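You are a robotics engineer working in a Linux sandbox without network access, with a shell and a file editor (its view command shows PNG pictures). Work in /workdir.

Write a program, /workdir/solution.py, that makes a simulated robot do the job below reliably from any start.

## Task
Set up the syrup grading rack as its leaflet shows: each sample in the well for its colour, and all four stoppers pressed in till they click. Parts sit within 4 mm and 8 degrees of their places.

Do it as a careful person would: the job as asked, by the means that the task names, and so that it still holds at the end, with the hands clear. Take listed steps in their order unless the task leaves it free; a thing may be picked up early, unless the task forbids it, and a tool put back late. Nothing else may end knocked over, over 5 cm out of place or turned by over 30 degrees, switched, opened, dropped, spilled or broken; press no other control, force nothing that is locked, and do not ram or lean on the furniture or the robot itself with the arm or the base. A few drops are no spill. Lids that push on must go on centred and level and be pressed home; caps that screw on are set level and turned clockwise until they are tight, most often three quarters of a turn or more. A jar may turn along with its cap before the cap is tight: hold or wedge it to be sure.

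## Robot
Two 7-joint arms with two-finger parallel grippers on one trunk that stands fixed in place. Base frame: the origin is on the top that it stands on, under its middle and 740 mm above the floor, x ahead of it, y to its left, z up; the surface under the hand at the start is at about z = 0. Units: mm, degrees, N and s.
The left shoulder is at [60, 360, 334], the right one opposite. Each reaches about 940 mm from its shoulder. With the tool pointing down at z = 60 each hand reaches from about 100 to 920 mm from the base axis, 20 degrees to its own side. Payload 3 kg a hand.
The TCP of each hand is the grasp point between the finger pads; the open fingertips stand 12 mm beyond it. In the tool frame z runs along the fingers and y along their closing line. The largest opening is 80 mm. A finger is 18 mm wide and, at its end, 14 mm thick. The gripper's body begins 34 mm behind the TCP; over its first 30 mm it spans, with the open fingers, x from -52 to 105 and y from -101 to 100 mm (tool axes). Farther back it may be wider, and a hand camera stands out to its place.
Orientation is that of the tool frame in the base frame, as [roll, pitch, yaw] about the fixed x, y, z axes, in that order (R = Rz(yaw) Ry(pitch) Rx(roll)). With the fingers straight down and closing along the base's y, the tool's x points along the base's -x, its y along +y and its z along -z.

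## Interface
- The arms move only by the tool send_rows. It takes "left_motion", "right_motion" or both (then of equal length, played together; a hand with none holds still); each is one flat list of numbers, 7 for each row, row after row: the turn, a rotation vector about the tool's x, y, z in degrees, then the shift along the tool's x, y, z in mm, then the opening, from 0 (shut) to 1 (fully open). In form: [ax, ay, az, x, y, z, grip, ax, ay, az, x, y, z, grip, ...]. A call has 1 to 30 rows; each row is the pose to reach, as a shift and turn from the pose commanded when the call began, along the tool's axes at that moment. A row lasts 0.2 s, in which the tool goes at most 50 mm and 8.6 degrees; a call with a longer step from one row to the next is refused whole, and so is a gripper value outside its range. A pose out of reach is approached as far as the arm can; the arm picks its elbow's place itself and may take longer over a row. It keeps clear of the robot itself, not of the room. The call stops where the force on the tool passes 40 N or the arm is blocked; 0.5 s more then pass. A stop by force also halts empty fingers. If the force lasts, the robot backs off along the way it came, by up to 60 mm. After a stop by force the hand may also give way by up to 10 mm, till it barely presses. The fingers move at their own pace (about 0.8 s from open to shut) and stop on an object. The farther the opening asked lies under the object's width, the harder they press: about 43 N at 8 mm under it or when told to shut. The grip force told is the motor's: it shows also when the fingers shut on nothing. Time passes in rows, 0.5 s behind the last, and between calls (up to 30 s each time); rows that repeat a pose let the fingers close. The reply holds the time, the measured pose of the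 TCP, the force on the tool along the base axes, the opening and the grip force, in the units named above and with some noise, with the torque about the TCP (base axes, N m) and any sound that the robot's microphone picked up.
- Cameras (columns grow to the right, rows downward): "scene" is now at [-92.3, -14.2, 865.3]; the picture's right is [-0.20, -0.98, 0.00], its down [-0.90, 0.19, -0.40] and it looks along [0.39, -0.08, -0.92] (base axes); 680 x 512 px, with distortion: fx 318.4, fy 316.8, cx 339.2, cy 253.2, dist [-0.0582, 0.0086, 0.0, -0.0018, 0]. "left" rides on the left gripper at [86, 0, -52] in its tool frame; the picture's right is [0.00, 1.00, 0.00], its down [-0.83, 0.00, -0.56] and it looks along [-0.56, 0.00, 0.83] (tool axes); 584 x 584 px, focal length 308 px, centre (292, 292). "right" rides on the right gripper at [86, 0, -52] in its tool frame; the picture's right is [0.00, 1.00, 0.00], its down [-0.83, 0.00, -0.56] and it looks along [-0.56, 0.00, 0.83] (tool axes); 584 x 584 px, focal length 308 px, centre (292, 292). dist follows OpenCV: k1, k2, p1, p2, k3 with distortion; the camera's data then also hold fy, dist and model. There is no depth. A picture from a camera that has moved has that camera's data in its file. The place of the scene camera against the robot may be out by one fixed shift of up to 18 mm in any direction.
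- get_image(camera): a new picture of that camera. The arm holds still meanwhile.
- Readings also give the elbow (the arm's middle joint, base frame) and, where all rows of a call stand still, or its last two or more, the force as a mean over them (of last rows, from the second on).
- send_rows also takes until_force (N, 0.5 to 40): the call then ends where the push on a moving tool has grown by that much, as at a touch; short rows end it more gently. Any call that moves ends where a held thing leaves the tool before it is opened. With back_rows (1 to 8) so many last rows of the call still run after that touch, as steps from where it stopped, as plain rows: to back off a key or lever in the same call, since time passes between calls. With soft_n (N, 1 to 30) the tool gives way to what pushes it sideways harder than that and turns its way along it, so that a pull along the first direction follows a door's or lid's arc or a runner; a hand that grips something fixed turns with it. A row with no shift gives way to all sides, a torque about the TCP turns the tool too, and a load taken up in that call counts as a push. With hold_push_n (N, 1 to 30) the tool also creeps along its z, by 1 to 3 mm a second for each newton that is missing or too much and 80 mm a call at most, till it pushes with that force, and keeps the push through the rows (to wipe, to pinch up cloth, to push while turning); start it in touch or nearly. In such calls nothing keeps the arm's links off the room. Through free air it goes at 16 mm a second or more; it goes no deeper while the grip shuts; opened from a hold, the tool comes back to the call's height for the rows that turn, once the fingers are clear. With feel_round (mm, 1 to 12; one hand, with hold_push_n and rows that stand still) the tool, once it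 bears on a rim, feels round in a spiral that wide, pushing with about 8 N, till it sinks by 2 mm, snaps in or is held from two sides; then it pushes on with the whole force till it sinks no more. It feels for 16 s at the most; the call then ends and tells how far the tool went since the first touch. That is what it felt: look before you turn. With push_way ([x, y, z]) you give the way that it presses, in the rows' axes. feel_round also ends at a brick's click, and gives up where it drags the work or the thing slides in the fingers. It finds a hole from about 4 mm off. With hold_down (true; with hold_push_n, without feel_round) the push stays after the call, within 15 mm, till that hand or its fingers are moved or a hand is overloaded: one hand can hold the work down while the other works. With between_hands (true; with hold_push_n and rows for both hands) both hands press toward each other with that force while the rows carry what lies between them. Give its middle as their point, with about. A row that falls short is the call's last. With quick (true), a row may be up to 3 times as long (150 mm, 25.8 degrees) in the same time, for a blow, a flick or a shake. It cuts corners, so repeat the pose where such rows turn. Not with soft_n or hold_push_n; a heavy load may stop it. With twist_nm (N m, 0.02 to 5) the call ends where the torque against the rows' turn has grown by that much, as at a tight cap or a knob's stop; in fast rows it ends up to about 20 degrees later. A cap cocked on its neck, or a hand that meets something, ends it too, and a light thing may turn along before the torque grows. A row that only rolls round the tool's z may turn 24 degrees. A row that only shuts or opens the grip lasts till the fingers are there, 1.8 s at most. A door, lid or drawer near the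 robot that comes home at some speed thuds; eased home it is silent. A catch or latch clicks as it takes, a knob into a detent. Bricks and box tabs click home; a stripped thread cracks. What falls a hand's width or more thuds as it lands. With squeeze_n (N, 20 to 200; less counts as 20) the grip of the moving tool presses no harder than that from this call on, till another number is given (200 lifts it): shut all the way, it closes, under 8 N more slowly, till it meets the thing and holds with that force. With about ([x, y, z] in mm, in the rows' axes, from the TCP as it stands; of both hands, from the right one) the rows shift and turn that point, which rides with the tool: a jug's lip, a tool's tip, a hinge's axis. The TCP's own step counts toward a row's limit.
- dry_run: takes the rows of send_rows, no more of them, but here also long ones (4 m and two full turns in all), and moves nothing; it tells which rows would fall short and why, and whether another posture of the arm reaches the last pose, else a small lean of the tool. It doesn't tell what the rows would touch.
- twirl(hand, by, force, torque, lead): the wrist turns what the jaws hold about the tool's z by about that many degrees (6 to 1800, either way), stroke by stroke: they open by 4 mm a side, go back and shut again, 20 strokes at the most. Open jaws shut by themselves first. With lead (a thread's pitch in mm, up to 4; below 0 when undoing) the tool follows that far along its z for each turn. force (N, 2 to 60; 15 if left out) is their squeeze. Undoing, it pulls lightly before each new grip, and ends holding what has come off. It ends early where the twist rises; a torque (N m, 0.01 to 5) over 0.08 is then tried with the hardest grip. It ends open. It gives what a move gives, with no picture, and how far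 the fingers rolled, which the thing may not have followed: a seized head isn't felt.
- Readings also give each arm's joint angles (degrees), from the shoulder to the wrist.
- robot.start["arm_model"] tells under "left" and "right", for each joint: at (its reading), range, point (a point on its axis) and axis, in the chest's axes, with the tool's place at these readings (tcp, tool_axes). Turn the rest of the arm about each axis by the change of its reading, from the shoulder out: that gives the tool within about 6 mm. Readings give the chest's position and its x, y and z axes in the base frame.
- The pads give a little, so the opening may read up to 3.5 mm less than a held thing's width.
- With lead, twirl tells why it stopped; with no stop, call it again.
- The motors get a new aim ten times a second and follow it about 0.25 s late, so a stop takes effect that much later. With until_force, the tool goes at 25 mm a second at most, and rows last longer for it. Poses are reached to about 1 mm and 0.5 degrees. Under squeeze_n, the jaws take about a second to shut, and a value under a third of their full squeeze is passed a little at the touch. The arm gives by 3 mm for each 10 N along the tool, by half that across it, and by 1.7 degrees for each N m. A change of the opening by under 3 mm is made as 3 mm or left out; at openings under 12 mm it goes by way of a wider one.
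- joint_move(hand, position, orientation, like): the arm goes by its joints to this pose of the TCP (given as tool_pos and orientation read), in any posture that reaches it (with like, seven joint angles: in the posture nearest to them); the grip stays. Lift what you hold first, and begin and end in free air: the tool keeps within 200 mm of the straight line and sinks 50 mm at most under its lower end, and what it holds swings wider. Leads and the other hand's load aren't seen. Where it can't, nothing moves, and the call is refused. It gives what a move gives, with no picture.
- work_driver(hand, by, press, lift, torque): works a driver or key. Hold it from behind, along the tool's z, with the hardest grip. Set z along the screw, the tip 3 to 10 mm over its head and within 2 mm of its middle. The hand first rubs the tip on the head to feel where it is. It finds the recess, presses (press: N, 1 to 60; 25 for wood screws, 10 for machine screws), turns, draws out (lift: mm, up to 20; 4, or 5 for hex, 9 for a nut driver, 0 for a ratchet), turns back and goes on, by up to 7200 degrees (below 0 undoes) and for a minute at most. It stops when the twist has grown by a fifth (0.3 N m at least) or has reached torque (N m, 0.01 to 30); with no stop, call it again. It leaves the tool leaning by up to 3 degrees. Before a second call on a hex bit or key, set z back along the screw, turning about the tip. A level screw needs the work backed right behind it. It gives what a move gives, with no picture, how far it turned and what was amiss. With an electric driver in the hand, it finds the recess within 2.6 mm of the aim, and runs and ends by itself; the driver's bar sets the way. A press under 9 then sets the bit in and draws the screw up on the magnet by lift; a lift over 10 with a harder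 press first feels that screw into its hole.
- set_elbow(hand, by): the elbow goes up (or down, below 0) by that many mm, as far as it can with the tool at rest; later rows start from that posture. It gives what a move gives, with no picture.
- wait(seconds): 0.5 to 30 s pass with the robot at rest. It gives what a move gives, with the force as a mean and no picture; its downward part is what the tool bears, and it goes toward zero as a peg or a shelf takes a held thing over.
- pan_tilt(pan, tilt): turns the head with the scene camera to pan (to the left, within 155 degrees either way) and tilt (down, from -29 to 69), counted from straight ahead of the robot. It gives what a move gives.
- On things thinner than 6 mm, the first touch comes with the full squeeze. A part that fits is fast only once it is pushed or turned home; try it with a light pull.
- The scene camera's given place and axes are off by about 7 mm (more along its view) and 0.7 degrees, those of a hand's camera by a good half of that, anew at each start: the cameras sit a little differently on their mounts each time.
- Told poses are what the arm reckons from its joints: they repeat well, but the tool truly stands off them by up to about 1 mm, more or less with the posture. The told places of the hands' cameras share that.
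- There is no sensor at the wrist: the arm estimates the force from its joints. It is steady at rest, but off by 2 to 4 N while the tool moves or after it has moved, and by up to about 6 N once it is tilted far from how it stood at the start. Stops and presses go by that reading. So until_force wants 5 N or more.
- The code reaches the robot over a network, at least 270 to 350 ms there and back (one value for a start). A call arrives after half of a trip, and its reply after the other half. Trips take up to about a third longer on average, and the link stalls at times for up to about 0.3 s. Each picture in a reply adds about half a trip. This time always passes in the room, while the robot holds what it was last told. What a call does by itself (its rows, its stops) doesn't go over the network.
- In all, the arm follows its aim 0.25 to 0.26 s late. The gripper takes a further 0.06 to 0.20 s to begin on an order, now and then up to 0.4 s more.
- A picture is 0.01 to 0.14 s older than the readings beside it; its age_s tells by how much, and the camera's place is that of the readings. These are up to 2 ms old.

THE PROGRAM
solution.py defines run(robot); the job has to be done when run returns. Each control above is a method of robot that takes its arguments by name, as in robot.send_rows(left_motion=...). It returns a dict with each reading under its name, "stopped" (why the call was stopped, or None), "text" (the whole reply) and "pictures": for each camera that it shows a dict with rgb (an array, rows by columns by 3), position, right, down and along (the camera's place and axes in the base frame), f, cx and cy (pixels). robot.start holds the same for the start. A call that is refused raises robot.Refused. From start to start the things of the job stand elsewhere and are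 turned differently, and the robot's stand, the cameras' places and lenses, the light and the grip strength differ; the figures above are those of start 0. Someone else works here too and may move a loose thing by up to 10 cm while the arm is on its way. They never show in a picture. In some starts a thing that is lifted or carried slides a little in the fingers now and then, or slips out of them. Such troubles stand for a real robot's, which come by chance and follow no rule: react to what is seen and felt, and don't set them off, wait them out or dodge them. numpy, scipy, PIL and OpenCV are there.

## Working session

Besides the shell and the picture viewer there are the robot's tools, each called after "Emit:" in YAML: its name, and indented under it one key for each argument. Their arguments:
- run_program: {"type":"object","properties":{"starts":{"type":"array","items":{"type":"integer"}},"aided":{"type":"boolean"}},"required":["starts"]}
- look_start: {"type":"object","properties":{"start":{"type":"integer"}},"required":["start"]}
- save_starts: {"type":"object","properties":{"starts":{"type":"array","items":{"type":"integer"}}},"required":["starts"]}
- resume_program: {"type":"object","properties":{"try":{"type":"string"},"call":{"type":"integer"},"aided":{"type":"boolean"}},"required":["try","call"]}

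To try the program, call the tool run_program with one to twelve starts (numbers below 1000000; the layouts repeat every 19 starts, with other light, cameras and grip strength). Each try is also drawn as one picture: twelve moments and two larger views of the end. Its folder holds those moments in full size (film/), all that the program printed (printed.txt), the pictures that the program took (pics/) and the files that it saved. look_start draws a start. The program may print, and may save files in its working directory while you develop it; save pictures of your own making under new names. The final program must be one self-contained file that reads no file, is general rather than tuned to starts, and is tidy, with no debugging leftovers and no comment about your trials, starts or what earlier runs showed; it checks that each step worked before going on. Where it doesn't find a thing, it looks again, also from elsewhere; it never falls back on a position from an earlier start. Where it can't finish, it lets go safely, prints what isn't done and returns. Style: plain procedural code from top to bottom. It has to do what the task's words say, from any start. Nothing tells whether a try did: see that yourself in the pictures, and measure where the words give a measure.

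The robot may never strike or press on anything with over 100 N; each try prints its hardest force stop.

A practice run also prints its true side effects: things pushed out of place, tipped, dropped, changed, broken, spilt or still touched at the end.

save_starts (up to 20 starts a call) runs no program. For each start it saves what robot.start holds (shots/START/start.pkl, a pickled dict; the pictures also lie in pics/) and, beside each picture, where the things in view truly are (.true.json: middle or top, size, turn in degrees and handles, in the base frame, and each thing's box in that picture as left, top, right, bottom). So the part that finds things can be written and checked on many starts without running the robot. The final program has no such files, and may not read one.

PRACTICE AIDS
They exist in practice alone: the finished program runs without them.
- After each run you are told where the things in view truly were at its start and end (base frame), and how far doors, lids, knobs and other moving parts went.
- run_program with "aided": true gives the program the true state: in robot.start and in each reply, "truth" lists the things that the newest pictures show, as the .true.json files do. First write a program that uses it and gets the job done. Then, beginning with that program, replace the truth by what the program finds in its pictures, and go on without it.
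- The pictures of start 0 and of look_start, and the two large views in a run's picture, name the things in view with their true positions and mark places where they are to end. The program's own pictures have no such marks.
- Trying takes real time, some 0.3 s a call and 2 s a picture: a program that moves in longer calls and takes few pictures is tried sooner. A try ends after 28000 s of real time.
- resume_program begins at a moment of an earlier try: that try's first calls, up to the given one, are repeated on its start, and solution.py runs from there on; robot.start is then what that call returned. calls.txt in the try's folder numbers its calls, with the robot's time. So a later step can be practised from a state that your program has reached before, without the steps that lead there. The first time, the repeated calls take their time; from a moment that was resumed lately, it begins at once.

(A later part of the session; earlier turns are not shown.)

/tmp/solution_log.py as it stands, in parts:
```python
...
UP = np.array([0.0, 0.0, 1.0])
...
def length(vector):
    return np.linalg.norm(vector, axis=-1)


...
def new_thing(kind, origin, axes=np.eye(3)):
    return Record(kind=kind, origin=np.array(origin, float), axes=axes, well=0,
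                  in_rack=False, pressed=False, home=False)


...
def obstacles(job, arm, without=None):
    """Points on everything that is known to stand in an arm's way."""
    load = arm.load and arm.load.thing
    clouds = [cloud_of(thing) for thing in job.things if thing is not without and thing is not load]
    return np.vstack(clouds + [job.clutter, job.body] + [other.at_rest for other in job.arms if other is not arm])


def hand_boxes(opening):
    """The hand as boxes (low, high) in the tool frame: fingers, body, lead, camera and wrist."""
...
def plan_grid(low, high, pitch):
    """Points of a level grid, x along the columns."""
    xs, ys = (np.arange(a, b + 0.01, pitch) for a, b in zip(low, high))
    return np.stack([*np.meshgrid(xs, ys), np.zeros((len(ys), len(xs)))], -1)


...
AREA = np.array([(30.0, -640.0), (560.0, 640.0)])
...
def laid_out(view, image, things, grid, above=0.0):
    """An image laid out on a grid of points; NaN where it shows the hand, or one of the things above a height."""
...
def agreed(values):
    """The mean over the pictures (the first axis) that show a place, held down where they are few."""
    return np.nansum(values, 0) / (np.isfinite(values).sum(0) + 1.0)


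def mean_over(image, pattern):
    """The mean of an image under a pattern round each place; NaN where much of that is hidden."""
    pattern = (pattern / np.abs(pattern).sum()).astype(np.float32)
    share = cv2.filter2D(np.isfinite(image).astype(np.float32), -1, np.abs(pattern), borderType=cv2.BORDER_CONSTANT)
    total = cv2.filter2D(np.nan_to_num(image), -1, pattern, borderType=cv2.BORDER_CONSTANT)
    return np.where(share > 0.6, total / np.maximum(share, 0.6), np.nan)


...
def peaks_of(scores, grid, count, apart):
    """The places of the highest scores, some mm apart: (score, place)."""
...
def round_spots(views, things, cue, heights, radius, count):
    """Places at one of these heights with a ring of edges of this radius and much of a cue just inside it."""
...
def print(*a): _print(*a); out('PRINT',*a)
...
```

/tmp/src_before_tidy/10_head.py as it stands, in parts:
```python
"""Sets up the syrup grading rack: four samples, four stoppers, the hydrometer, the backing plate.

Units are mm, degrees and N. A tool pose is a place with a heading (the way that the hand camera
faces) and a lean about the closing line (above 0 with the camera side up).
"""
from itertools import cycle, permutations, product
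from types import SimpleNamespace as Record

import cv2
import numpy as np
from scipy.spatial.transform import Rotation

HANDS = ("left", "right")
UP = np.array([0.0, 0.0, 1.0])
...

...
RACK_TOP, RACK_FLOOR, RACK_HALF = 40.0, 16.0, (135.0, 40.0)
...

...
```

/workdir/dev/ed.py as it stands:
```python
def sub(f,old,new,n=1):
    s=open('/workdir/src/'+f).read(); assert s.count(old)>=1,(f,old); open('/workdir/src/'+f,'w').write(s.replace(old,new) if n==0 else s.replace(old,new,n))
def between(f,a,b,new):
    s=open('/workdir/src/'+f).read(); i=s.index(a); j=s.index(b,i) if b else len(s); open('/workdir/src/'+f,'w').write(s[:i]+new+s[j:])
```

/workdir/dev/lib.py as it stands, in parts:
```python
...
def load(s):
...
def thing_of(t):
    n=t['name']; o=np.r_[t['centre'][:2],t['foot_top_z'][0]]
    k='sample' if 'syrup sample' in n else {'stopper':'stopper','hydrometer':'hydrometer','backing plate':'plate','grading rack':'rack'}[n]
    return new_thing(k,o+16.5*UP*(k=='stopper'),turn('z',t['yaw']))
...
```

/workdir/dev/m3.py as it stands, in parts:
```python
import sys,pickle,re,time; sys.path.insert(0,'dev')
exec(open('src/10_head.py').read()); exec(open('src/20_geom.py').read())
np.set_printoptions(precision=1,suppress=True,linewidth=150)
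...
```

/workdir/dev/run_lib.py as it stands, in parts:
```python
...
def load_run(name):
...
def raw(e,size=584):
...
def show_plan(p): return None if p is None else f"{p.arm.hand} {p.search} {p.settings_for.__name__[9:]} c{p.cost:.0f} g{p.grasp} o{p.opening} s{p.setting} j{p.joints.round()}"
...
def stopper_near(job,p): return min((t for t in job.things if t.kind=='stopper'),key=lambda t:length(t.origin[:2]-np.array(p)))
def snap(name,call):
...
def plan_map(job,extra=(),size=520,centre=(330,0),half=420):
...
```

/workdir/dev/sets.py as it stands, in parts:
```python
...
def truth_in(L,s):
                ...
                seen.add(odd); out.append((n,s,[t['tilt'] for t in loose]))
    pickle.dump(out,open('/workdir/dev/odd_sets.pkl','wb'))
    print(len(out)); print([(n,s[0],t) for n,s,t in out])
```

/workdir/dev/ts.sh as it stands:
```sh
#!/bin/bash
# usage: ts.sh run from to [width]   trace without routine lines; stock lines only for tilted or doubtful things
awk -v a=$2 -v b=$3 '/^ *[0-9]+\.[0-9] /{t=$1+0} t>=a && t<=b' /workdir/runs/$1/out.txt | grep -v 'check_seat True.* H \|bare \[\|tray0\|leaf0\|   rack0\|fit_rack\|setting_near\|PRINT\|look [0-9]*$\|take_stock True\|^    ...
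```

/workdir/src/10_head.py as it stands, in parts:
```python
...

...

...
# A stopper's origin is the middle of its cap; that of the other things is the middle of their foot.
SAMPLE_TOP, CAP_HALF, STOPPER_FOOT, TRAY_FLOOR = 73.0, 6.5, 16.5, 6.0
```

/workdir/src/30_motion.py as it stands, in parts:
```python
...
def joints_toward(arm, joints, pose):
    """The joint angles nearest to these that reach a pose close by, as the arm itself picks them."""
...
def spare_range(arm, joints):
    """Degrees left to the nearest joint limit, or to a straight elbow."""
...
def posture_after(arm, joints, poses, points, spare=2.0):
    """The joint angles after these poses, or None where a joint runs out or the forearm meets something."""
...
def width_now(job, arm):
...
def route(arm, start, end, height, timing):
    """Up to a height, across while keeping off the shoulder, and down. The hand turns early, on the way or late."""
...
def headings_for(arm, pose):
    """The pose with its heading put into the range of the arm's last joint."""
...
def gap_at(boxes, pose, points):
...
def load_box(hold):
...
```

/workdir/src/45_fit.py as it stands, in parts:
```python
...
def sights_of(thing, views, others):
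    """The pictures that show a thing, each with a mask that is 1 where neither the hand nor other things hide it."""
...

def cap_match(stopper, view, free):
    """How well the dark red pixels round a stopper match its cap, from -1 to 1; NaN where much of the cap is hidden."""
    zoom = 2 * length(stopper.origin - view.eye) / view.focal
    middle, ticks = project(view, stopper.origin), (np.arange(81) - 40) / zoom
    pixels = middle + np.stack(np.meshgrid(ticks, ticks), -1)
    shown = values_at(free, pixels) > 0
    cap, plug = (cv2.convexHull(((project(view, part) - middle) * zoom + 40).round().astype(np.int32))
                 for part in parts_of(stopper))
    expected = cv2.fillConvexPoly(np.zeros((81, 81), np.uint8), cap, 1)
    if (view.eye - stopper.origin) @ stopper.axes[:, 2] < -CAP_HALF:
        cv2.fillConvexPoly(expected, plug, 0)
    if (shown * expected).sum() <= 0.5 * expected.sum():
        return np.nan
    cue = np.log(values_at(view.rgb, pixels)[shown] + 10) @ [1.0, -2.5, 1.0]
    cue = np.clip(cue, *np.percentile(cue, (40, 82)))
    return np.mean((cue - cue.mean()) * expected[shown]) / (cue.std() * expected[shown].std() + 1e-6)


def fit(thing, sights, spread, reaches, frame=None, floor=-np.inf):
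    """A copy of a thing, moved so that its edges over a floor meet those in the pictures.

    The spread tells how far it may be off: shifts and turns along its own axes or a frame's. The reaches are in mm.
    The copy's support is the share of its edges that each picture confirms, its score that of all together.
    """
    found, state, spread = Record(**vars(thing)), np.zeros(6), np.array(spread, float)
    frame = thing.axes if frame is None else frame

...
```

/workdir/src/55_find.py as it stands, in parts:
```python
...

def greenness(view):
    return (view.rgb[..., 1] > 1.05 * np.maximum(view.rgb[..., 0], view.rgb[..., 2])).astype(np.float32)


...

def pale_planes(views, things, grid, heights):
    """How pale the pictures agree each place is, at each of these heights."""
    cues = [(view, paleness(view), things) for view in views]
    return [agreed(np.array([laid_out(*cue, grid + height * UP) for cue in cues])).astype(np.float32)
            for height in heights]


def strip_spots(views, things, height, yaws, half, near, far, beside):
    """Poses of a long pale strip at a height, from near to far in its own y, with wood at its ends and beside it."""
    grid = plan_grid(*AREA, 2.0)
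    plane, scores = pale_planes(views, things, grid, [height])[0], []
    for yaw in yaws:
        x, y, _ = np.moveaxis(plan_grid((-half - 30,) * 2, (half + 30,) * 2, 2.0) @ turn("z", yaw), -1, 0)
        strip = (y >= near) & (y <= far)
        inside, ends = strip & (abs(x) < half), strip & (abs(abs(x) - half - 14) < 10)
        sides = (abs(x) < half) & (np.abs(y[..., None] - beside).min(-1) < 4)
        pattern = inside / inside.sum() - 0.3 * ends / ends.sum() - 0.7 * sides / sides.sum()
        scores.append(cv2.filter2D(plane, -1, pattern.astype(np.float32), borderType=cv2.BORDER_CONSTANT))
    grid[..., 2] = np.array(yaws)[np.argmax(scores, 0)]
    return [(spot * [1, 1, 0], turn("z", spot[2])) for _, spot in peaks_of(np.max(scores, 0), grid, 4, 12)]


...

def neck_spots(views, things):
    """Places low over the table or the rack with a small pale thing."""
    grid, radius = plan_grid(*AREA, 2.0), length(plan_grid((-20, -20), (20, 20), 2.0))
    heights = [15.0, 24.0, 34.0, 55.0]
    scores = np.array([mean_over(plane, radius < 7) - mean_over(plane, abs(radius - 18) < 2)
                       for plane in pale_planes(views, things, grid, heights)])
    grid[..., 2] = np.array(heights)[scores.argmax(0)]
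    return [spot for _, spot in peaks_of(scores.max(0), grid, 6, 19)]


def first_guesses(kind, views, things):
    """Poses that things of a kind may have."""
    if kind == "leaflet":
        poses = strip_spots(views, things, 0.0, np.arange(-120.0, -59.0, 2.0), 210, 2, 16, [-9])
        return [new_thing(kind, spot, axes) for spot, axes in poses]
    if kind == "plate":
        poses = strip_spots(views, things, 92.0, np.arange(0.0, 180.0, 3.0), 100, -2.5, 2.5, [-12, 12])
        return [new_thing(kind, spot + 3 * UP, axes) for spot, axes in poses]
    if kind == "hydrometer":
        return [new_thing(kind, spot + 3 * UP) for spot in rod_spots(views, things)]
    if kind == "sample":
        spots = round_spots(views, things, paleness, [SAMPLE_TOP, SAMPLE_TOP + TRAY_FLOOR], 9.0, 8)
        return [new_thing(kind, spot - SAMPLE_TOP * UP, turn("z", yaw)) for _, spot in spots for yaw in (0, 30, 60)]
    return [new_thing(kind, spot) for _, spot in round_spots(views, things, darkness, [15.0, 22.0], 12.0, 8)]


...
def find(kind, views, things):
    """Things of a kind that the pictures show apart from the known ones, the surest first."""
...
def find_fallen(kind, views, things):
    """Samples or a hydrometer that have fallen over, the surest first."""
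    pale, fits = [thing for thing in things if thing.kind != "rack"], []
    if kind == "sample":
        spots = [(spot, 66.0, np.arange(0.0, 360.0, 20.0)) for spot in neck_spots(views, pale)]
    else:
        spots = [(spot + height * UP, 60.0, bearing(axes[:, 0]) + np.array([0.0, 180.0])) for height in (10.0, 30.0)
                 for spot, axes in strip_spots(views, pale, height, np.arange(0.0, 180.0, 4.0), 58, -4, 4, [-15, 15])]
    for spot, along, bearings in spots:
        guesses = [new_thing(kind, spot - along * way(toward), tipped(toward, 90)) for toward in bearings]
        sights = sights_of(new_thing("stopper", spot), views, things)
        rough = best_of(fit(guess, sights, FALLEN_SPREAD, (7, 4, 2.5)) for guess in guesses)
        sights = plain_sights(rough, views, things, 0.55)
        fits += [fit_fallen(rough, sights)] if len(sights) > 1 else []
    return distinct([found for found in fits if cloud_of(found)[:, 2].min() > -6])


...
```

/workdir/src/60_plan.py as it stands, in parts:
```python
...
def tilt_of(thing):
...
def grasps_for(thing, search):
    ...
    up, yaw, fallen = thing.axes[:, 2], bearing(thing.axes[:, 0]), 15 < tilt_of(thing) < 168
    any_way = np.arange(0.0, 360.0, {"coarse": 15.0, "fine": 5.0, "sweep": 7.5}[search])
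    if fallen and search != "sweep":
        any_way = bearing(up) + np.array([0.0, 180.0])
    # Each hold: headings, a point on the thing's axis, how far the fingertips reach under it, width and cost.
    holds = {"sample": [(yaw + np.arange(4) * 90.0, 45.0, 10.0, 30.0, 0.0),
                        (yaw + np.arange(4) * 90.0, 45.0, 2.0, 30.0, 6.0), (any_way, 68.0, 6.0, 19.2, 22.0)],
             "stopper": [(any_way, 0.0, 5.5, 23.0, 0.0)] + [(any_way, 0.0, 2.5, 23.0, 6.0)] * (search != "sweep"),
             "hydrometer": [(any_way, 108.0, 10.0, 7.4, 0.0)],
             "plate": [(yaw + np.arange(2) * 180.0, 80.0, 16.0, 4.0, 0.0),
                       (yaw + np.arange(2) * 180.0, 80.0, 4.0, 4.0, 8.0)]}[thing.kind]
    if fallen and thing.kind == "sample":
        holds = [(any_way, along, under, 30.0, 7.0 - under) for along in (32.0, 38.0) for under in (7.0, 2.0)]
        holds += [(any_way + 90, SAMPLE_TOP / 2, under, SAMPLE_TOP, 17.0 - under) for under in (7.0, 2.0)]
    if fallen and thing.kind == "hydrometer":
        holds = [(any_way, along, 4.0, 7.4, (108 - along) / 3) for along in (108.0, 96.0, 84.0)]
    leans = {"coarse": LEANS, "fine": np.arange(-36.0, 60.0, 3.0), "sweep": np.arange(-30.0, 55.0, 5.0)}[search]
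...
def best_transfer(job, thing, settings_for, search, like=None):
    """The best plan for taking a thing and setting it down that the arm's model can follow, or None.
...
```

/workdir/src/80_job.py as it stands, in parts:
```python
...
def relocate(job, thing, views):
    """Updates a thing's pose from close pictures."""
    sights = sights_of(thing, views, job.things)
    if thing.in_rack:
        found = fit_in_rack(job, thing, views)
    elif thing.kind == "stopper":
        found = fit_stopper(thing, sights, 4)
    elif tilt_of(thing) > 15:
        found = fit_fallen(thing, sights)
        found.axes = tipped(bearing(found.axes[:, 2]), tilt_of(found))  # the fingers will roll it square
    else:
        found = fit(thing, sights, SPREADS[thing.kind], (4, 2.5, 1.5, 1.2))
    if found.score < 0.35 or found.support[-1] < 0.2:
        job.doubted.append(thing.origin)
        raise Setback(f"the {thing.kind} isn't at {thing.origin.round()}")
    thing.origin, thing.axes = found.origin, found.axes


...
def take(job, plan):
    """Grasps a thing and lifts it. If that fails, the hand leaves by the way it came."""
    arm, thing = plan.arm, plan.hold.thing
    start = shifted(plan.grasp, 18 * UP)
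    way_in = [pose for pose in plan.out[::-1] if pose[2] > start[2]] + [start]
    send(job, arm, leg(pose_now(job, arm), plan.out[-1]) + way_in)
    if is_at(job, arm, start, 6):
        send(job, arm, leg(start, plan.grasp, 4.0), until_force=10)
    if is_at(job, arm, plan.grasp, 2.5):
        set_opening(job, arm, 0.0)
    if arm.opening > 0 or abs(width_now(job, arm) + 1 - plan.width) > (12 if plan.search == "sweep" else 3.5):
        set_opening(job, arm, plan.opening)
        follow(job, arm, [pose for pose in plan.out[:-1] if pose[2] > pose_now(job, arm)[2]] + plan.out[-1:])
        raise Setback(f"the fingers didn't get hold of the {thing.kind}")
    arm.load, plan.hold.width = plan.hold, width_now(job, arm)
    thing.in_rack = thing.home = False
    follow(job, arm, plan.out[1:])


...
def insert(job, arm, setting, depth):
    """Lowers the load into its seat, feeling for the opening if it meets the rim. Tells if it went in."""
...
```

```bash
cd /workdir; cat > dev/t_spots.py <<'E'
from sets import *
def known(T):
    th=[]
    for t in T:
        n=t['name']
        if n=='grading rack' or (('syrup sample' in n or n in('hydrometer','backing plate')) and t['tilt']<10): th.append(thing_of(t))
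        if n=='stopper' and t['centre'][2]>50: th.append(thing_of(t))
    return th
def maroon(view):
    cue=np.log(view.rgb+10)@np.float32([1,-2.5,1])
    return cue
def blob_spots(views,things,count=6):
    grid,radius=plan_grid(*AREA,2.0),length(plan_grid((-22,-22),(22,22),2.0))
    heights=[11.0,20.0]; cues=[(v,maroon(v)) for v in views]
    sc=[]
    for h in heights:
        flats=[laid_out(v,c,things,grid+h*UP,h) for v,c in cues]
        sc.append(agreed(np.array([mean_over(f,radius<8)-mean_over(f,abs(radius-19)<2) for f in flats])))
    sc=np.array(sc); grid[...,2]=np.array(heights)[sc.argmax(0)]
    return peaks_of(sc.max(0),grid,count,19)
S=pickle.load(open('odd_sets.pkl','rb')); last=None
for n,s,_ in S[int(sys.argv[1])::2]:
    if n=='017_start52' and s[0]>60: continue
    if n!=last: job,L=load_run(n); last=n
    T=truth_in(L,s); views=[L[i]['view'] for i in s]; th=known(T)
    loose=[t for t in T if t['name']=='stopper' and t['centre'][2]<50]
    A=round_spots(views,th,darkness,[15.0,22.0],12.0,8); B=blob_spots(views,th,8)
    def rep(C):
        o=''; used=[]
        for t in loose:
            d=[length(p[:2]-t['centre'][:2]) for _,p in C]; k=int(np.argmin(d)); used.append(k)
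            o+=f" t{t['tilt']}:#{k} {d[k]:.0f}mm {C[k][0]:.2f}"
        return o+f" F{max(c[0] for k,c in enumerate(C) if k not in used):.2f}"
    print(n[:3],n[9:],s[0],'A',rep(A),'| B',rep(B),flush=True)
E
cd dev; export OMP_NUM_THREADS=1; (python3 t_spots.py 0 > /tmp/o0 & python3 t_spots.py 1 > /tmp/o1; wait); cat /tmp/o0 /tmp/o1 | sed 's/mm//g'
```

```text
017 38 40 A  t120:#1 7 0.41 t0:#0 2 0.50 F0.27 | B  t120:#0 9 0.45 t0:#1 2 0.43 F0.34
017 38 66 A  t59:#0 5 0.31 F0.27 | B  t59:#0 4 0.50 F0.35
017 51 0 A  t0:#2 1 0.45 t0:#0 1 0.58 t0:#1 1 0.51 t90:#4 0 0.27 F0.27 | B  t0:#1 1 0.45 t0:#0 2 0.50 t0:#4 3 0.36 t90:#2 6 0.43 F0.41
017 52 44 A  t126:#0 3 0.37 F0.22 | B  t126:#0 9 0.44 F0.38
017 54 40 A  t90:#2 2 0.26 t0:#0 3 0.49 F0.27 | B  t90:#0 4 0.46 t0:#1 3 0.39 F0.39
017 54 65 A  t59:#0 4 0.40 F0.27 | B  t59:#0 3 0.41 F0.40
022 51 52 A  t59:#0 2 0.29 F0.27 | B  t59:#0 4 0.45 F0.41
022 52 52 A  t59:#0 4 0.33 F0.22 | B  t59:#0 4 0.51 F0.36
022 54 47 A  t90:#2 2 0.24 t0:#0 3 0.49 F0.27 | B  t90:#0 5 0.46 t0:#2 3 0.40 F0.42
024 61 127 A  t0:#1 0 0.51 t59:#2 2 0.44 t0:#0 1 0.54 F0.25 | B  t0:#1 2 0.47 t59:#0 2 0.54 t0:#2 1 0.43 F0.38
025 82 42 A  t59:#2 3 0.45 t0:#0 1 0.49 t0:#1 0 0.45 F0.27 | B  t59:#3 3 0.36 t0:#0 4 0.43 t0:#1 1 0.42 F0.39
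025 88 52 A  t59:#0 4 0.22 F0.20 | B  t59:#1 4 0.34 F0.42
025 88 74 A  t90:#0 2 0.30 F0.27 | B  t90:#0 7 0.45 F0.44
028 116 37 A  t59:#2 4 0.39 t0:#3 0 0.34 t0:#0 1 0.50 t0:#1 2 0.48 F0.23 | B  t59:#2 4 0.40 t0:#4 2 0.30 t0:#0 2 0.55 t0:#1 2 0.46 F0.31
028 116 74 A  t90:#1 3 0.26 F0.26 | B  t90:#0 4 0.41 F0.33
028 119 52 A  t90:#0 6 0.36 F0.21 | B  t90:#0 7 0.51 F0.36
028 127 0 A  t0:#2 1 0.46 t0:#0 1 0.58 t0:#1 1 0.46 t90:#4 0 0.26 F0.29 | B  t0:#1 1 0.42 t0:#0 1 0.48 t0:#4 4 0.33 t90:#2 7 0.41 F0.40
028 128 0 A  t0:#1 1 0.55 t147:#3 0 0.35 t0:#0 0 0.59 t0:#2 1 0.42 F0.28 | B  t0:#0 1 0.43 t147:#5 6 0.28 t0:#1 2 0.42 t0:#2 4 0.40 F0.36
028 128 63 A  t59:#0 4 0.33 F0.22 | B  t59:#0 4 0.49 F0.33
017 38 56 A  t90:#1 3 0.22 F0.25 | B  t90:#0 6 0.50 F0.35
017 43 0 A  t0:#1 1 0.53 t59:#3 1 0.33 t0:#0 0 0.61 t0:#2 0 0.44 F0.23 | B  t0:#2 2 0.41 t59:#1 3 0.45 t0:#0 2 0.50 t0:#3 1 0.38 F0.35
017 52 0 A  t0:#1 0 0.57 t147:#3 0 0.39 t0:#0 1 0.58 t0:#2 1 0.43 F0.25 | B  t0:#1 1 0.42 t147:#5 8 0.30 t0:#0 3 0.43 t0:#2 3 0.39 F0.36
017 52 54 A  t180:#0 1 0.46 F0.22 | B  t180:#2 4 0.33 F0.35
017 54 0 A  t139:#3 1 0.42 t0:#0 3 0.53 t0:#1 3 0.48 t0:#2 2 0.46 F0.29 | B  t139:#6 39 0.31 t0:#1 3 0.40 t0:#2 3 0.40 t0:#0 1 0.42 F0.35
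017 54 50 A  t59:#0 2 0.52 t0:#1 1 0.48 F0.27 | B  t59:#0 2 0.42 t0:#1 3 0.40 F0.40
022 51 0 A  t0:#2 1 0.46 t0:#0 1 0.59 t0:#1 1 0.51 t90:#4 0 0.26 F0.27 | B  t0:#1 1 0.45 t0:#0 1 0.50 t0:#4 2 0.36 t90:#2 5 0.43 F0.41
022 52 0 A  t0:#0 0 0.58 t147:#3 0 0.39 t0:#1 1 0.58 t0:#2 1 0.40 F0.25 | B  t0:#1 3 0.43 t147:#5 10 0.29 t0:#0 3 0.43 t0:#2 3 0.39 F0.34
022 54 0 A  t139:#3 1 0.42 t0:#0 3 0.53 t0:#1 1 0.48 t0:#2 2 0.45 F0.30 | B  t139:#5 39 0.31 t0:#1 3 0.41 t0:#2 3 0.40 t0:#0 3 0.42 F0.35
022 54 61 A  t59:#0 3 0.49 t0:#1 1 0.49 F0.25 | B  t59:#0 3 0.42 t0:#2 3 0.39 F0.40
024 65 140 A  t59:#2 2 0.34 t0:#0 0 0.57 t0:#1 1 0.43 F0.23 | B  t59:#1 2 0.42 t0:#0 3 0.49 t0:#2 2 0.37 F0.36
025 82 53 A  t59:#7 4 0.23 t0:#0 1 0.49 t0:#1 0 0.45 F0.26 | B  t59:#2 5 0.38 t0:#0 2 0.44 t0:#1 1 0.42 F0.36
025 88 63 A  t90:#0 4 0.38 F0.27 | B  t90:#0 6 0.47 F0.42
025 91 37 A  t59:#2 4 0.45 t0:#0 1 0.57 t0:#3 2 0.41 t0:#1 2 0.52 F0.25 | B  t59:#2 4 0.44 t0:#0 4 0.51 t0:#7 3 0.30 t0:#1 1 0.46 F0.37
028 116 53 A  t90:#2 2 0.25 t0:#0 1 0.49 t0:#1 1 0.48 F0.24 | B  t90:#2 4 0.42 t0:#0 1 0.54 t0:#1 1 0.46 F0.32
028 119 0 A  t0:#1 1 0.46 t59:#3 4 0.30 t0:#0 2 0.57 t0:#2 1 0.41 F0.26 | B  t0:#2 4 0.41 t59:#1 4 0.42 t0:#0 3 0.49 t0:#4 3 0.35 F0.37
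028 119 63 A  t59:#0 3 0.29 F0.22 | B  t59:#0 5 0.51 F0.37
028 127 52 A  t59:#0 4 0.29 F0.29 | B  t59:#0 4 0.42 F0.40
028 128 52 A  t180:#0 1 0.44 F0.22 | B  t180:#2 4 0.33 F0.34
028 130 0 A  t139:#3 2 0.37 t0:#1 3 0.44 t0:#0 2 0.47 t0:#2 2 0.43 F0.35 | B  t139:#6 39 0.27 t0:#2 5 0.37 t0:#1 4 0.42 t0:#0 1 0.43 F0.35
028 130 58 A  t180:#1 0 0.42 t0:#0 2 0.47 F0.22 | B  t180:#1 2 0.36 t0:#0 3 0.41 F0.30
028 130 144 A  t59:#1 6 0.42 t0:#0 2 0.50 F0.26 | B  t59:#1 6 0.42 t0:#0 4 0.43 F0.29
```

```bash
cd /workdir; cat > /tmp/e.py <<'E'
import sys; sys.path.insert(0,'/workdir/dev')
from ed import *
sub('55_find.py','''def greenness(view):''','''def redness(view):
    """0 on wood, above 0 on the dark red of a stopper's cap."""
    red = np.log(view.rgb + 10) @ np.float32(DARK_RED)
    return red - np.median(red[::8, ::8])


def greenness(view):''')
sub('45_fit.py','''[shown] + 10) @ [1.0, -2.5, 1.0]''','''[shown] + 10) @ DARK_RED''')
sub('10_head.py','''SAMPLE_TOP, CAP_HALF, STOPPER_FOOT, TRAY_FLOOR = 73.0, 6.5, 16.5, 6.0
''','''SAMPLE_TOP, CAP_HALF, STOPPER_FOOT, TRAY_FLOOR = 73.0, 6.5, 16.5, 6.0
DARK_RED = (1.0, -2.5, 1.0)  # weights for the logarithms of red, green and blue that set a cap apart from wood
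''')
between('55_find.py','def pale_planes','def strip_spots','''def planes_of(cue, views, things, grid, heights):
    """How much of a cue the pictures agree each place has, at each of these heights."""
    cues = [(view, cue(view), things) for view in views]
    return [agreed(np.array([laid_out(*entry, grid + height * UP) for entry in cues])).astype(np.float32)
            for height in heights]


''')
sub('55_find.py','pale_planes(views, things, grid,','planes_of(paleness, views, things, grid,',0)
between('55_find.py','def neck_spots','def first_guesses','''def small_spots(cue, views, things, heights, count):
    """Places at one of these heights that have more of a cue than what lies round them."""
    grid, radius = plan_grid(*AREA, 2.0), length(plan_grid((-20, -20), (20, 20), 2.0))
    scores = np.array([mean_over(plane, radius < 7) - mean_over(plane, abs(radius - 18) < 2)
                       for plane in planes_of(cue, views, things, grid, heights)])
    grid[..., 2] = np.array(heights)[scores.argmax(0)]
    return [spot for _, spot in peaks_of(scores.max(0), grid, count, 19)]


''')
sub('55_find.py','''    return [new_thing(kind, spot) for _, spot in round_spots(views, things, darkness, [15.0, 22.0], 12.0, 8)]
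''','''    spots = [spot for _, spot in round_spots(views, things, darkness, [15.0, 22.0], 12.0, 7)]
    spots += [spot for spot in small_spots(redness, views, things, [11.0, 20.0], 5)
              if length((spots - spot)[:, :2]).min() > 4]
    return [new_thing(kind, spot) for spot in spots]
''')
sub('55_find.py','''        spots = [(spot, 66.0, np.arange(0.0, 360.0, 20.0)) for spot in neck_spots(views, pale)]
''','''        necks = small_spots(paleness, views, pale, [15.0, 24.0, 34.0, 55.0], 6)
        spots = [(spot, 66.0, np.arange(0.0, 360.0, 20.0)) for spot in necks]
''')
E
python3 /tmp/e.py; cat > dev/t_spots2.py <<'E'
from sets import *
exec(open('t_spots.py').read().split('def maroon')[0].split('\n',1)[1])
S=pickle.load(open('odd_sets.pkl','rb')); last=None
S=[x for x in S if not (x[0]=='017_start52' and x[1][0]>60) and (x[0][:3]!='022' or x[1][0]>0)]
for n,s,_ in S[int(sys.argv[1])::2]:
    if n!=last: job,L=load_run(n); last=n
    T=truth_in(L,s); views=[L[i]['view'] for i in s]; th=known(T); t0=time.time()
    loose=[t for t in T if t['name']=='stopper' and t['centre'][2]<50]
    F=find('stopper',views,th); o=''; used=[]
    for t in loose:
        d=[length(f.origin-5*f.axes[:,2]-t['centre']) for f in F]; k=int(np.argmin(d)); used.append(k)
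        if t['tilt']>10 or F[k].score<0.6: o+=f" t{t['tilt']}/{tilt_of(F[k]):.0f} {d[k]:.0f}mm {F[k].score:.2f}"
    f=max((f for k,f in enumerate(F) if k not in used),key=lambda f:f.score)
    print(n[:3],n[9:],s[0],o,f"F{f.score:.2f} {time.time()-t0:.0f}s",flush=True)
E
cd dev; export OMP_NUM_THREADS=1; (python3 t_spots2.py 0 > /tmp/o0 & python3 t_spots2.py 1 > /tmp/o1; wait); cat /tmp/o0 /tmp/o1 | sed 's/mm//g' | paste - - | column -t -s $'\t'
```

```text
bash:  9426 Killed                     python3 t_spots2.py 1 > /tmp/o1
bash: column: command not found
```

```bash
cd /workdir; cat /tmp/o0 /tmp/o1 | sed 's/mm//g' | paste - - ; free -m
```

```text
017 38 40  t120/94 3 0.64 F0.44 5s	017 38 66  t59/62 2 0.78 F0.44 5s
017 51 0  t90/94 2 0.63 F0.43 5s	017 52 44  t126/128 0 0.77 F0.48 7s
017 54 0  t139/141 0 0.74 F0.48 5s	017 54 50  t59/55 1 0.79 F0.46 5s
022 51 52  t59/61 2 0.75 F0.48 6s	022 54 47  t90/94 9 0.64 F0.46 6s
024 61 127  t59/58 1 0.72 F0.51 6s	025 82 42  t59/57 1 0.71 F0.43 8s
025 88 52  t59/60 2 0.73 F0.49 5s	025 88 74  t90/88 0 0.70 F0.48 6s
028 116 37  t59/62 2 0.78 F0.39 6s	028 116 74  t90/91 2 0.71 F0.47 7s
028 119 52  t90/90 1 0.76 F0.50 7s	028 127 0  t90/92 2 0.68 F0.44 6s
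028 128 0  t147/138 2 0.59 F0.51 6s	028 128 63  t59/62 1 0.73 F0.53 7s
028 130 47  t149/148 2 0.72 F0.48 6s	028 130 69  t90/90 0 0.75 F0.48 7s
017 38 56  t90/89 2 0.75 F0.46 6s	017 43 0  t59/61 1 0.73 F0.46 4s
017 52 0  t147/137 2 0.59 F0.47 5s	017 52 54  t180/180 1 0.79 F0.49 7s
017 54 40  t90/93 9 0.63 F0.47 6s	017 54 65  t59/60 1 0.70 F0.43 5s
022 52 52  t59/60 1 0.80 F0.51 7s	022 54 61  t59/58 0 0.78 F0.45 5s
024 65 140  t59/59 1 0.71 F0.53 6s	025 82 53  t59/61 1 0.80 F0.46 8s
025 88 63  t90/92 1 0.77 F0.46 5s	025 91 37  t59/59 0 0.83 F0.45 6s
028 116 53  t90/90 1 0.80 F0.46 6s	028 119 0  t59/61 1 0.76 F0.46 5s
028 119 63  t59/60 1 0.76 F0.51 6s	028 127 52  t59/62 2 0.84 F0.47 7s
028 128 52  t180/180 1 0.74 F0.55 6s	028 130 0  t139/139 1 0.71 F0.48 5s
               total        used        free      shared  buff/cache   available
Mem:            3984         382        3620          13         205        3602
Swap:              0           0           0
```

```bash
cd /workdir; cat > dev/t_spots3.py <<'E'
from sets import *
exec(open('t_spots.py').read().split('def maroon')[0].split('\n',1)[1])
src=open('/workdir/src/45_fit.py').read(); src=src[src.index('def cap_match'):src.index('def fit(')]
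src=src.replace('def cap_match','def cap_parts').replace('return np.nan','return [np.nan]*3').replace("    cue = np.clip(cue","    raw=cue\n    cue = np.clip(cue")
src=src[:src.index('    return np.mean((cue')]+"    e=expected[shown]>0\n    return np.mean((cue - cue.mean()) * expected[shown]) / (cue.std() * expected[shown].std() + 1e-6), cue.std(), np.median(raw[e])-np.median(raw[~e])\n"
exec(src)
S=pickle.load(open('odd_sets.pkl','rb')); last=None
S=[x for x in S if x[0][:3]>'022'][::2]
for n,s,_ in S:
    if n!=last: L=None; job,L=load_run(n); last=n
    T=truth_in(L,s); views=[L[i]['view'] for i in s]; th=known(T); t0=time.time()
    loose=[t for t in T if t['name']=='stopper' and t['centre'][2]<50]
    F=find('stopper',views,th); o=''
    for f in F[:len(loose)+2]:
        ok=min(length(f.origin-t['centre']) for t in loose)<16
        m=np.nanmean([cap_parts(f,*x) for x in sights_of(f,views,th)],0)
        o+=f" {'T' if ok else 'F'}{f.score:.2f}({m[0]:.2f} {m[1]:.2f} {m[2]:.2f})"
    print(n[:3],n[9:],s[0],o.replace('0.','.'),flush=True)
E
cd dev; export OMP_NUM_THREADS=1; python3 t_spots3.py
```

```text
024 61 127  T.82(.91 .21 .54) T.81(.91 .18 .47) T.72(.76 .17 .56) F.51(.82 .04 .13) F.49(.62 .05 .12)
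025 82 42  T.81(.90 .19 .50) T.77(.85 .15 .43) T.71(.81 .12 .36) F.43(.56 .05 .12) F.42(.50 .04 .09)
025 88 52  T.73(.88 .16 .40) F.49(.54 .04 .10) F.48(.55 .03 .07)
025 88 74  T.70(.88 .16 .47) F.48(.53 .03 .06) F.45(.49 .11 .24)
028 116 37  T.81(.88 .23 .65) T.78(.89 .14 .38) T.73(.75 .12 .45) T.69(.77 .11 .32) F.39(.43 .04 .07) F.37(.24 .10 .08)
028 116 74  T.71(.90 .14 .43) F.47(.55 .03 .08) F.44(.54 .04 .08)
028 119 52  T.76(.85 .16 .53) F.50(.63 .04 .10) F.49(.76 .04 .13)
028 127 0  T.79(.91 .19 .52) T.74(.83 .11 .33) T.72(.80 .13 .44) T.68(.86 .14 .41) F.44(.68 .08 .19) F.42(.64 .05 .12)
028 128 0  T.79(.93 .19 .49) T.78(.90 .17 .47) T.68(.68 .13 .54) T.59(.72 .16 .45) F.51(.65 .05 .13) F.34(.46 .05 .11)
028 128 63  T.73(.83 .17 .49) F.53(.65 .04 .10) F.52(.68 .04 .11)
028 130 47  T.72(.81 .11 .40) T.67(.71 .13 .45) F.48(.42 .08 .22) F.46(.52 .09 .21)
028 130 69  T.75(.81 .14 .42) T.68(.71 .13 .46) F.48(.44 .08 .23) F.43(.48 .03 .06)
```

```bash
cd /workdir; cat > /tmp/e.py <<'E'
import sys; sys.path.insert(0,'/workdir/dev')
from ed import *
sub('45_fit.py','(cue.std() * expected[shown].std() + 1e-6)','(max(cue.std(), 0.1) * expected[shown].std() + 1e-6)')
sub('80_job.py','''    if found.score < 0.35 or found.support[-1] < 0.2:''','''    if found.score < (0.48 if thing.kind == "stopper" and not thing.in_rack else 0.35) or found.support[-1] < 0.2:''')
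sub('80_job.py','''    if arm.opening > 0 or abs(width_now(job, arm) + 1 - plan.width) > (12 if plan.search == "sweep" else 3.5):''','''    if arm.opening > 0 or not -2.5 < plan.width - width_now(job, arm) < (13 if plan.search == "sweep" else 4.5):''')
E
python3 /tmp/e.py; cat > /tmp/a.py <<'E'
import sys; sys.path.insert(0,'/workdir/dev')
from run_lib import *
job=snap('028_start130',207); th=stopper_near(job,[474,-340]); arm=job.arms[1]
p=best_transfer(job,th,settings_on_table,'sweep'); print(show_plan(p)); print(np.array(p.out)[-1], np.array(p.carry)[::4])
st,L=pickle.load(open('/workdir/runs/028_start130/log.pkl','rb'))
e=[e for e in L if 455<e['now']['time']<462][-1]; j=np.array(e['now']['right_joint angles']); print(j,e['now']['right_tool_pos'])
pts=obstacles(job,arm,th); start=np.array([471,-317.4,74.4,0,-15]); j=joints_toward(arm,j,start)[0]
boxes=np.concatenate([hand_boxes(30),load_box(p.hold)])
end=headings_for(arm,np.array([312,137,57,120,-24.]))
for clear in (90,150,210,300):
  for timing in ('along','late','early'):
    poses=route(arm,start,end,clear+20,timing)
    cr=[q for q in poses if min(np.abs(q-o)[[0,1,3,4]].max() for o in (start,end))>1]
    g=[gap_at(boxes,q,pts) for q in cr]
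    print(clear,timing,round(min(g),1),cr[np.argmin(g)],posture_after(arm,j,poses,pts,0.5))
E
python3 /tmp/a.py
```

```text
right sweep on_table c158 g[ 472.1 -317.3   18.9    0.   -15. ] o80.0 s[312.5 137.2  26.8 120.  -24. ] j[ 13.  26.  -7. 157.  -4. -17.  11.]
[ 472.1 -317.3   73.9    0.   -15. ] [[ 472.1 -317.3   85.3    0.   -15. ]
 [ 467.4 -304.   142.1    0.   -15. ]
 [ 429.9 -197.   142.1    0.   -15. ]
 [ 392.3  -90.   142.1    0.   -15. ]
 [ 354.7   16.9  142.1    0.   -15. ]
 [ 317.2  123.9  142.1    0.   -15. ]
 [ 312.5  137.2  142.1   15.   -16.1]
 [ 312.5  137.2  142.1   39.   -17.9]
 [ 312.5  137.2  142.1   63.   -19.7]
 [ 312.5  137.2  142.1   87.   -21.5]
 [ 312.5  137.2  142.1  111.   -23.3]
 [ 312.5  137.2   98.9  120.   -24. ]]
[ 11.4  13.2  -0.1 160.1  18.4  -8.3  -7.3] [471.3, -316.1, 73.6]
90 along -8.9 [387.5 -78.8 110.   63.  -19.7] [ 17.   37.5  40.  131.7  -2.5   9.6 -68.6]
90 late -10.0 [382.1 -63.5 110.    0.  -15. ] [ 23.5  34.6  36.  131.4  14.7  10.1 -81.5]
90 early -17.4 [ 471.  -317.4  110.   117.   -23.8] [ 24.7  34.2  35.2 131.2  17.3  10.3 -83.5]
150 along 30.0 [ 467.  -306.   170.     3.   -15.2] None
150 late 30.0 [ 466.3 -304.   170.     0.   -15. ] None
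150 early -1.5 [ 471.  -317.4  170.   117.   -23.8] None
210 along 30.0 [ 467.  -306.   230.     3.   -15.2] None
210 late 30.0 [ 466.3 -304.   230.     0.   -15. ] None
210 early 20.4 [ 471.  -317.4  230.   111.   -23.3] None
300 along 30.0 [ 467.  -306.   320.     3.   -15.2] None
300 late 30.0 [ 466.3 -304.   320.     0.   -15. ] None
300 early 30.0 [ 471.  -317.4  320.     3.   -15.2] None
```

```bash
cd /workdir; cat >> /tmp/a.py <<'E'
print(arm.limits.T)
for clear,timing in ((120,'along'),(120,'late'),(150,'along')):
    jj=j
    for q in route(arm,start,end,clear+22,timing):
        jj=joints_toward(arm,jj,q)[0]
        if spare_range(arm,jj)<3: print(clear,timing,q,jj)
E
python3 /tmp/a.py | tail -n +27 | head -30
```

```text
[[-164.  -99. -164.    6. -164.  -33. -209.]
 [ 164.   99.  164.  174.  164.  179.  119.]]
120 along [339.8  57.5 142.   99.  -22.4] [ 162.   -25.9 -115.4  145.9  -25.2   10.6  -33.2]
120 along [331.9  80.2 142.  105.  -22.9] [ 165.2  -29.4 -116.3  142.4  -26.8   13.5  -36.4]
120 along [323.9 102.9 142.  111.  -23.3] [ 168.3  -33.  -116.8  138.7  -28.2   16.7  -39.8]
120 along [316.  125.6 142.  117.  -23.8] [ 171.3  -36.7 -117.   134.7  -29.4   20.3  -43.5]
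120 along [312. 137. 142. 120. -24.] [ 172.8  -38.6 -117.1  132.6  -29.9   22.2  -45.5]
120 along [312.  137.  127.8 120.  -24. ] [ 175.   -39.5 -119.9  132.3  -31.1   20.6  -45.1]
120 along [312.  137.   99.5 120.  -24. ] [ 179.4  -41.6 -125.4  131.5  -33.4   17.6  -44.4]
120 along [312.  137.   71.2 120.  -24. ] [ 183.5  -44.  -130.5  130.3  -35.5   14.7  -43.7]
120 along [312. 137.  57. 120. -24.] [ 185.5  -45.4 -133.   129.5  -36.5   13.3  -43.4]
150 along [316.  125.6 172.  117.  -23.8] [ 163.4  -40.  -108.2  134.1  -36.6   26.4  -37.6]
150 along [312. 137. 172. 120. -24.] [ 165.4  -41.9 -108.6  132.   -36.8   28.2  -39.8]
150 along [312.  137.  157.6 120.  -24. ] [ 167.4  -42.5 -111.4  131.9  -38.    26.6  -39.4]
150 along [312.  137.  128.9 120.  -24. ] [ 171.6  -43.9 -116.9  131.4  -40.5   23.4  -38.7]
150 along [312.  137.  100.1 120.  -24. ] [ 175.7  -45.7 -122.3  130.4  -43.    20.4  -37.8]
150 along [312.  137.   71.4 120.  -24. ] [ 179.7  -47.8 -127.4  129.1  -45.4   17.5  -36.9]
150 along [312. 137.  57. 120. -24.] [ 181.6  -49.  -129.9  128.3  -46.6   16.1  -36.5]
```

```bash
cd /workdir; dev/ts.sh 028_start114 465 1300 175 | grep -v "^ *[0-9.]* *lower" | head -60
```

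```text
 505.2 relocate stop3 [174 -360.9 17.5] t0 s0.76 err[1 -0.9 0.5] t0 stoppe
 505.2 prepare right fine in_rack c122 g[180.8 -363.4 29.7 -20 54 ] o41.0 s[356.4 -139.5 107.7 -24.7 54 ]
 513.3 SEND right hand out of reach, approached as far as the arm can: row 2 (row 2: the arm would meet the robot's body; short by 6.0 mm and 0.0 degrees)
 514.6 SETBACK in take the right arm didn't get to [181 -363 85 -20 54.] (None)
 514.6 SEND right hand out of reach, approached as far as the arm can: row 1 (row 1: the arm would meet the robot's body; short by 18.0 mm and 0.0 degrees)
 515.8 SETBACK in put_down the right arm has no way to [231 -117 67 180 50.]
 515.8 SETBACK in put_down the right arm has no way to [189 -86 67 -60 50.]
 515.8 SEND right hand out of reach, approached as far as the arm can: row 1 (row 1: the arm would meet the robot's body; short by 10.0 mm and 0.0 degrees)
 521.8 SETBACK in put_down the stopper doesn't get down at [181 -363.]
 564.9 STEP ('stopper', 3) call 274
 564.9 plan_for stop3 [173.2 -361.4 16.3] t0 s0.76 err[0.2 -1.4 -0.7] t0 stoppe right fine in_rack c234 g[180 -363.9 28.5 -20 54 ] o41.0 s[356.1 -139.8 107.7 -24.7 54 ]
 602.0 DRY right : row 1, 2, 3, 4, 5, 6, 7, 8, 9, 10, 11, 12, 13, 14, 15, 16 (row 1: the arm would meet the robot's body; short by 68.0 mm and 0.0 
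 602.0 plan_for stop3 [173.2 -361.4 16.3] t0 s0.76 err[0.2 -1.4 -0.7] t0 stoppe right fine in_rack c340 g[180 -363.9 28.5 -20 54 ] o41.0 s[356.1 -139.8 107.7 -24.7 54 ]
 624.5 DRY right : row 1, 2, 3, 4, 5, 6, 7, 8, 9, 10, 11, 12, 13, 14, 15, 16 (row 1: the arm would meet the robot's body; short by 68.0 mm and 0.0 
 624.5 SETBACK in plan_for neither hand gets at the stopper at [173 -361 16.]
 675.1 STEP ('stopper', 3) call 298
 675.1 SETBACK in plan_for neither hand gets at the stopper at [173 -361 16.]
 731.6 STEP ('stopper', 3) call 316
 731.6 SETBACK in plan_for neither hand gets at the stopper at [173 -361 16.]
 786.3 STEP ('hydrometer', 0) call 334
 786.3 plan_for hydr0 [349.7 -366 4.9] t1 s0.64 err[0.2 -0.3 -1.7] t0 hydrom left coarse in_rack c14 g[348.9 -364.9 114.8 -180 0 ] o25.4 s[354.6 -187.8 126 -174.7 -0.4]
 813.5 relocate hydr0 [349.1 -364.7 6.5] t0 s0.64 err[0.1 0.3 -0 ] t0 hydrom
 813.5 prepare left fine in_rack c13 g[349.1 -364.7 116.5 -175 0 ] o25.4 s[354.6 -188.1 126 -174.7 -0 ]
 823.7 take [348.8 -364.4 170.6 -175 0 ] F[0.7, 0.1, -0.3] w7.1 
 826.4 look_at_load hydr0 [355.2 -187.5 64.9] t0 s0.64 err[0.8 0.4 0.4] t0 hydrom
 838.5 STEP ('plate', 0) call 360
 838.5 plan_for plat0 [414.4 -369 6.6] t0 s0.83 err[0.2 0 0.6] t0 backin right coarse in_rack c17 g[414.1 -369 82.6 86.7 0 ] o22.0 s[380.9 -50.7 92 95.4 0 ]
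 857.7 relocate plat0 [413.2 -369.5 5.6] t0 s0.83 err[-0.7 -0.5 -0.4] t0 backin
 857.7 prepare right fine in_rack c18 g[413.4 -369.5 81.6 86.8 0 ] o22.0 s[381.1 -50.6 92 95.4 0 ]
 867.6 take [413 -369.7 136.4 86.8 -0.3] F[0.5, 0.3, -1.3] w4.1 
 871.6 look_at_load plat0 [420.3 -46.4 61.8] t0 s0.83 err[0.2 -0.3 -0.2] t0 backin
 918.4 STEP ('stopper', 3) call 404
 918.4 plan_for stop3 [173.1 -361.6 15.5] t0 s0.76 err[0.1 -1.6 -1.5] t0 stoppe left fine in_rack c96 g[180.1 -361.6 27.9 0 51 ] o41.0 s[356.6 -136.2 107.9 5.4 51 ]
 937.7 DRY left : row 5, 6, 7, 8, 9, 10, 11 (row 5: the arm would meet the robot's body; short by 4.0 mm and 0.0 
 937.7 plan_for stop3 [173.1 -361.6 15.5] t0 s0.76 err[0.1 -1.6 -1.5] t0 stoppe left fine in_rack c177 g[180.1 -360.9 27.9 5 51 ] o41.0 s[356.6 -136.2 107.9 5.4 51 ]
 959.4 DRY left : row 5, 6, 7, 8, 9, 10, 11 (row 5: the arm would meet the robot's body; short by 5.0 mm and 0.0 
 959.4 plan_for stop3 [173.1 -361.6 15.5] t0 s0.76 err[0.1 -1.6 -1.5] t0 stoppe right fine in_rack c189 g[180.1 -360.9 27.9 5 51 ] o41.0 s[356.6 -136.2 107.9 5.4 51 ]
 986.1 DRY right : row 5, 6, 7, 8, 9, 10, 11 (row 5: the arm would meet the robot's body; short by 4.0 mm and 0.0 
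 986.1 plan_for stop3 [173.1 -361.6 15.5] t0 s0.76 err[0.1 -1.6 -1.5] t0 stoppe right sweep on_table c179 g[185.7 -382 25 15 50 ] o80.0 s[189.4 111 33 60 50 ]
1005.2 DRY right : row 7, 8, 9 (row 7: the arm would meet the robot's body; short by 3.0 mm and 0.0 
1005.2 plan_for stop3 [173.1 -361.6 15.5] t0 s0.76 err[0.1 -1.6 -1.5] t0 stoppe left fine in_rack c229 g[180.4 -361.6 27.8 0 54 ] o41.0 s[356.9 -136.1 107.7 5.4 54 ]
1036.4 DRY left : row 3, 4, 5 (row 3: the arm would meet the robot's body; short by 17.0 mm and 3.0 
1041.2 relocate stop3 [172.5 -360.9 17.8] t0 s0.76 err[-0.5 -0.9 0.8] t0 stoppe
1041.2 DRY left : row 7, 8, 9, 10, 11 (row 7: the arm would meet the robot's body; short by 4.0 mm and 0.0 
1041.2 plan_for stop3 [172.5 -360.9 17.8] t0 s0.76 err[-0.5 -0.9 0.8] t0 stoppe right fine in_rack c178 g[179.5 -359.1 30.1 15 54 ] o41.0 s[356.9 -136.1 107.7 5.4 54 ]
1072.9 DRY right : row 8, 9, 10, 11 (row 8: the arm would meet the robot's body; short by 14.0 mm and 0.0 
1072.9 plan_for stop3 [172.5 -360.9 17.8] t0 s0.76 err[-0.5 -0.9 0.8] t0 stoppe left fine in_rack c225 g[179.3 -359.1 30.3 15 51 ] o41.0 s[356.6 -136.2 107.9 5.4 51 ]
1101.0 DRY left : row 1, 2, 3, 4, 5, 6, 7, 8, 9, 10, 11, 12, 13, 14, 15, 16 (row 1: the arm would meet the robot's body; short by 70.0 mm and 0.0 
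1101.0 plan_for stop3 [172.5 -360.9 17.8] t0 s0.76 err[-0.5 -0.9 0.8] t0 stoppe right sweep on_table c201 g[185.1 -340.5 27.3 -15 50 ] o80.0 s[189.4 111 33 60 50 ]
1128.5 DRY right : row 6, 7 (row 6: the arm would meet the robot's body; short by 19.0 mm and 0.0 
1128.5 plan_for stop3 [172.5 -360.9 17.8] t0 s0.76 err[-0.5 -0.9 0.8] t0 stoppe left fine in_rack c254 g[179.8 -360.9 30.1 -0 54 ] o41.0 s[356.9 -136.1 107.7 5.4 54 ]
1161.7 DRY left : row 3, 4, 5 (row 3: the arm would meet the robot's body; short by 25.0 mm and 5.0 
1166.5 relocate stop3 [172.7 -361 17.9] t0 s0.76 err[-0.3 -1 0.9] t0 stoppe
1166.5 prepare left fine in_rack c253 g[180 -361 30.1 -0 54 ] o41.0 s[356.9 -136.1 107.7 5.4 54 ]
1177.3 take [180.1 -361 84.5 -0.2 54.4] F[1.9, 0.4, 1.0] w21.1 
1182.0 look_at_load stop3 [348.6 -136 129.8] t0 s0.76 err[0.6 -0 1.8] t0 stoppe
```

```bash
cd /workdir; cat > /tmp/a.py <<'E'
import sys; sys.path.insert(0,'/workdir/dev')
from run_lib import *
job,L=load_run('028_start114')
ids=[i for i,e in enumerate(L) if 470<e['now']['time']<506]; print(ids,[L[i]['now']['right_joint angles'] for i in ids])
j=snap('028_start114',274)
from PIL import Image
Image.fromarray(np.hstack([raw(L[4],520),plan_map(j,size=520,centre=(280,-300),half=260)])).save('/tmp/v.png')
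print([a.shoulder for a in j.arms])
E
python3 /tmp/a.py; grep -n "" runs/028_start114/out.txt | awk '$2>430 && $2<506' | cut -c1-250 | grep -v "look [0-9]*$" | tail; for s in 0 19 38; do ls -d runs/*_start$s 2>/dev/null | tail -1; done
```

```text
[49, 50, 51] [[-2.3, -8.6, 2.9, 169.8, -1.0, 72.7, -0.6], [-9.3, -9.0, -4.2, 159.4, 4.8, 83.7, 3.6], [-8.0, 3.1, -3.3, 169.1, 8.4, 61.9, 1.0]]
[array([ 59.8, 359.9,   0. ]), array([  59.8, -360.1,    0. ])]
136: 446.7   look_at_load stop2 [343.5 -81.2 128.7] t0 s0.79 err[ 0.5 -0.2 -0.3] t0 stoppe
137: 446.7   fit_rack rack0 [356.2 -75.5  -0. ] t0 s0.70 err[ 0.2  0.5 -0. ] t0 gradin
138: 446.7   setting_near [ 346.   -81.1  103.3 -144.7   -9. ]
139: 452.5   lower [ 346.9  -81.8  104.8 -144.9   -8.8] F[2.1, -0.9, 2.6] M[0.0, 0.26, 0.0] w21.8 stopped in row 15 (left hand): F
140: 455.5   lower [ 346.9  -82.4  103.4 -144.8   -8.8] F[0.6, -0.3, 2.7] M[-0.14, 0.1, 0.04] w21.8 heard: snap stopped in row 11 (left hand): F
142: 458.3   check_seat True stop2 [344.7 -81.7  95.5] t1 s0.79 H err[-0.4  0.4 -0.5] t0 stoppe
143: 458.3 STEP ('stopper', 3) call 227
144: 458.3   plan_for stop3 [ 174.  -361.2   16.6] t0 s0.76 err[ 1.  -1.2 -0.4] t0 stoppe right fine in_rack c130 g[ 180.8 -363.7   28.8  -20.    54. ] o41.0 s[ 356.4 -139.5  107.7  -24.7   54. ]
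148: 505.2   relocate stop3 [ 174.  -360.9   17.5] t0 s0.76 err[ 1.  -0.9  0.5] t0 stoppe
149: 505.2 prepare right fine in_rack c122 g[ 180.8 -363.4   29.7  -20.    54. ] o41.0 s[ 356.4 -139.5  107.7  -24.7   54. ]
runs/011_start0
runs/014_start19
runs/022_start38
```

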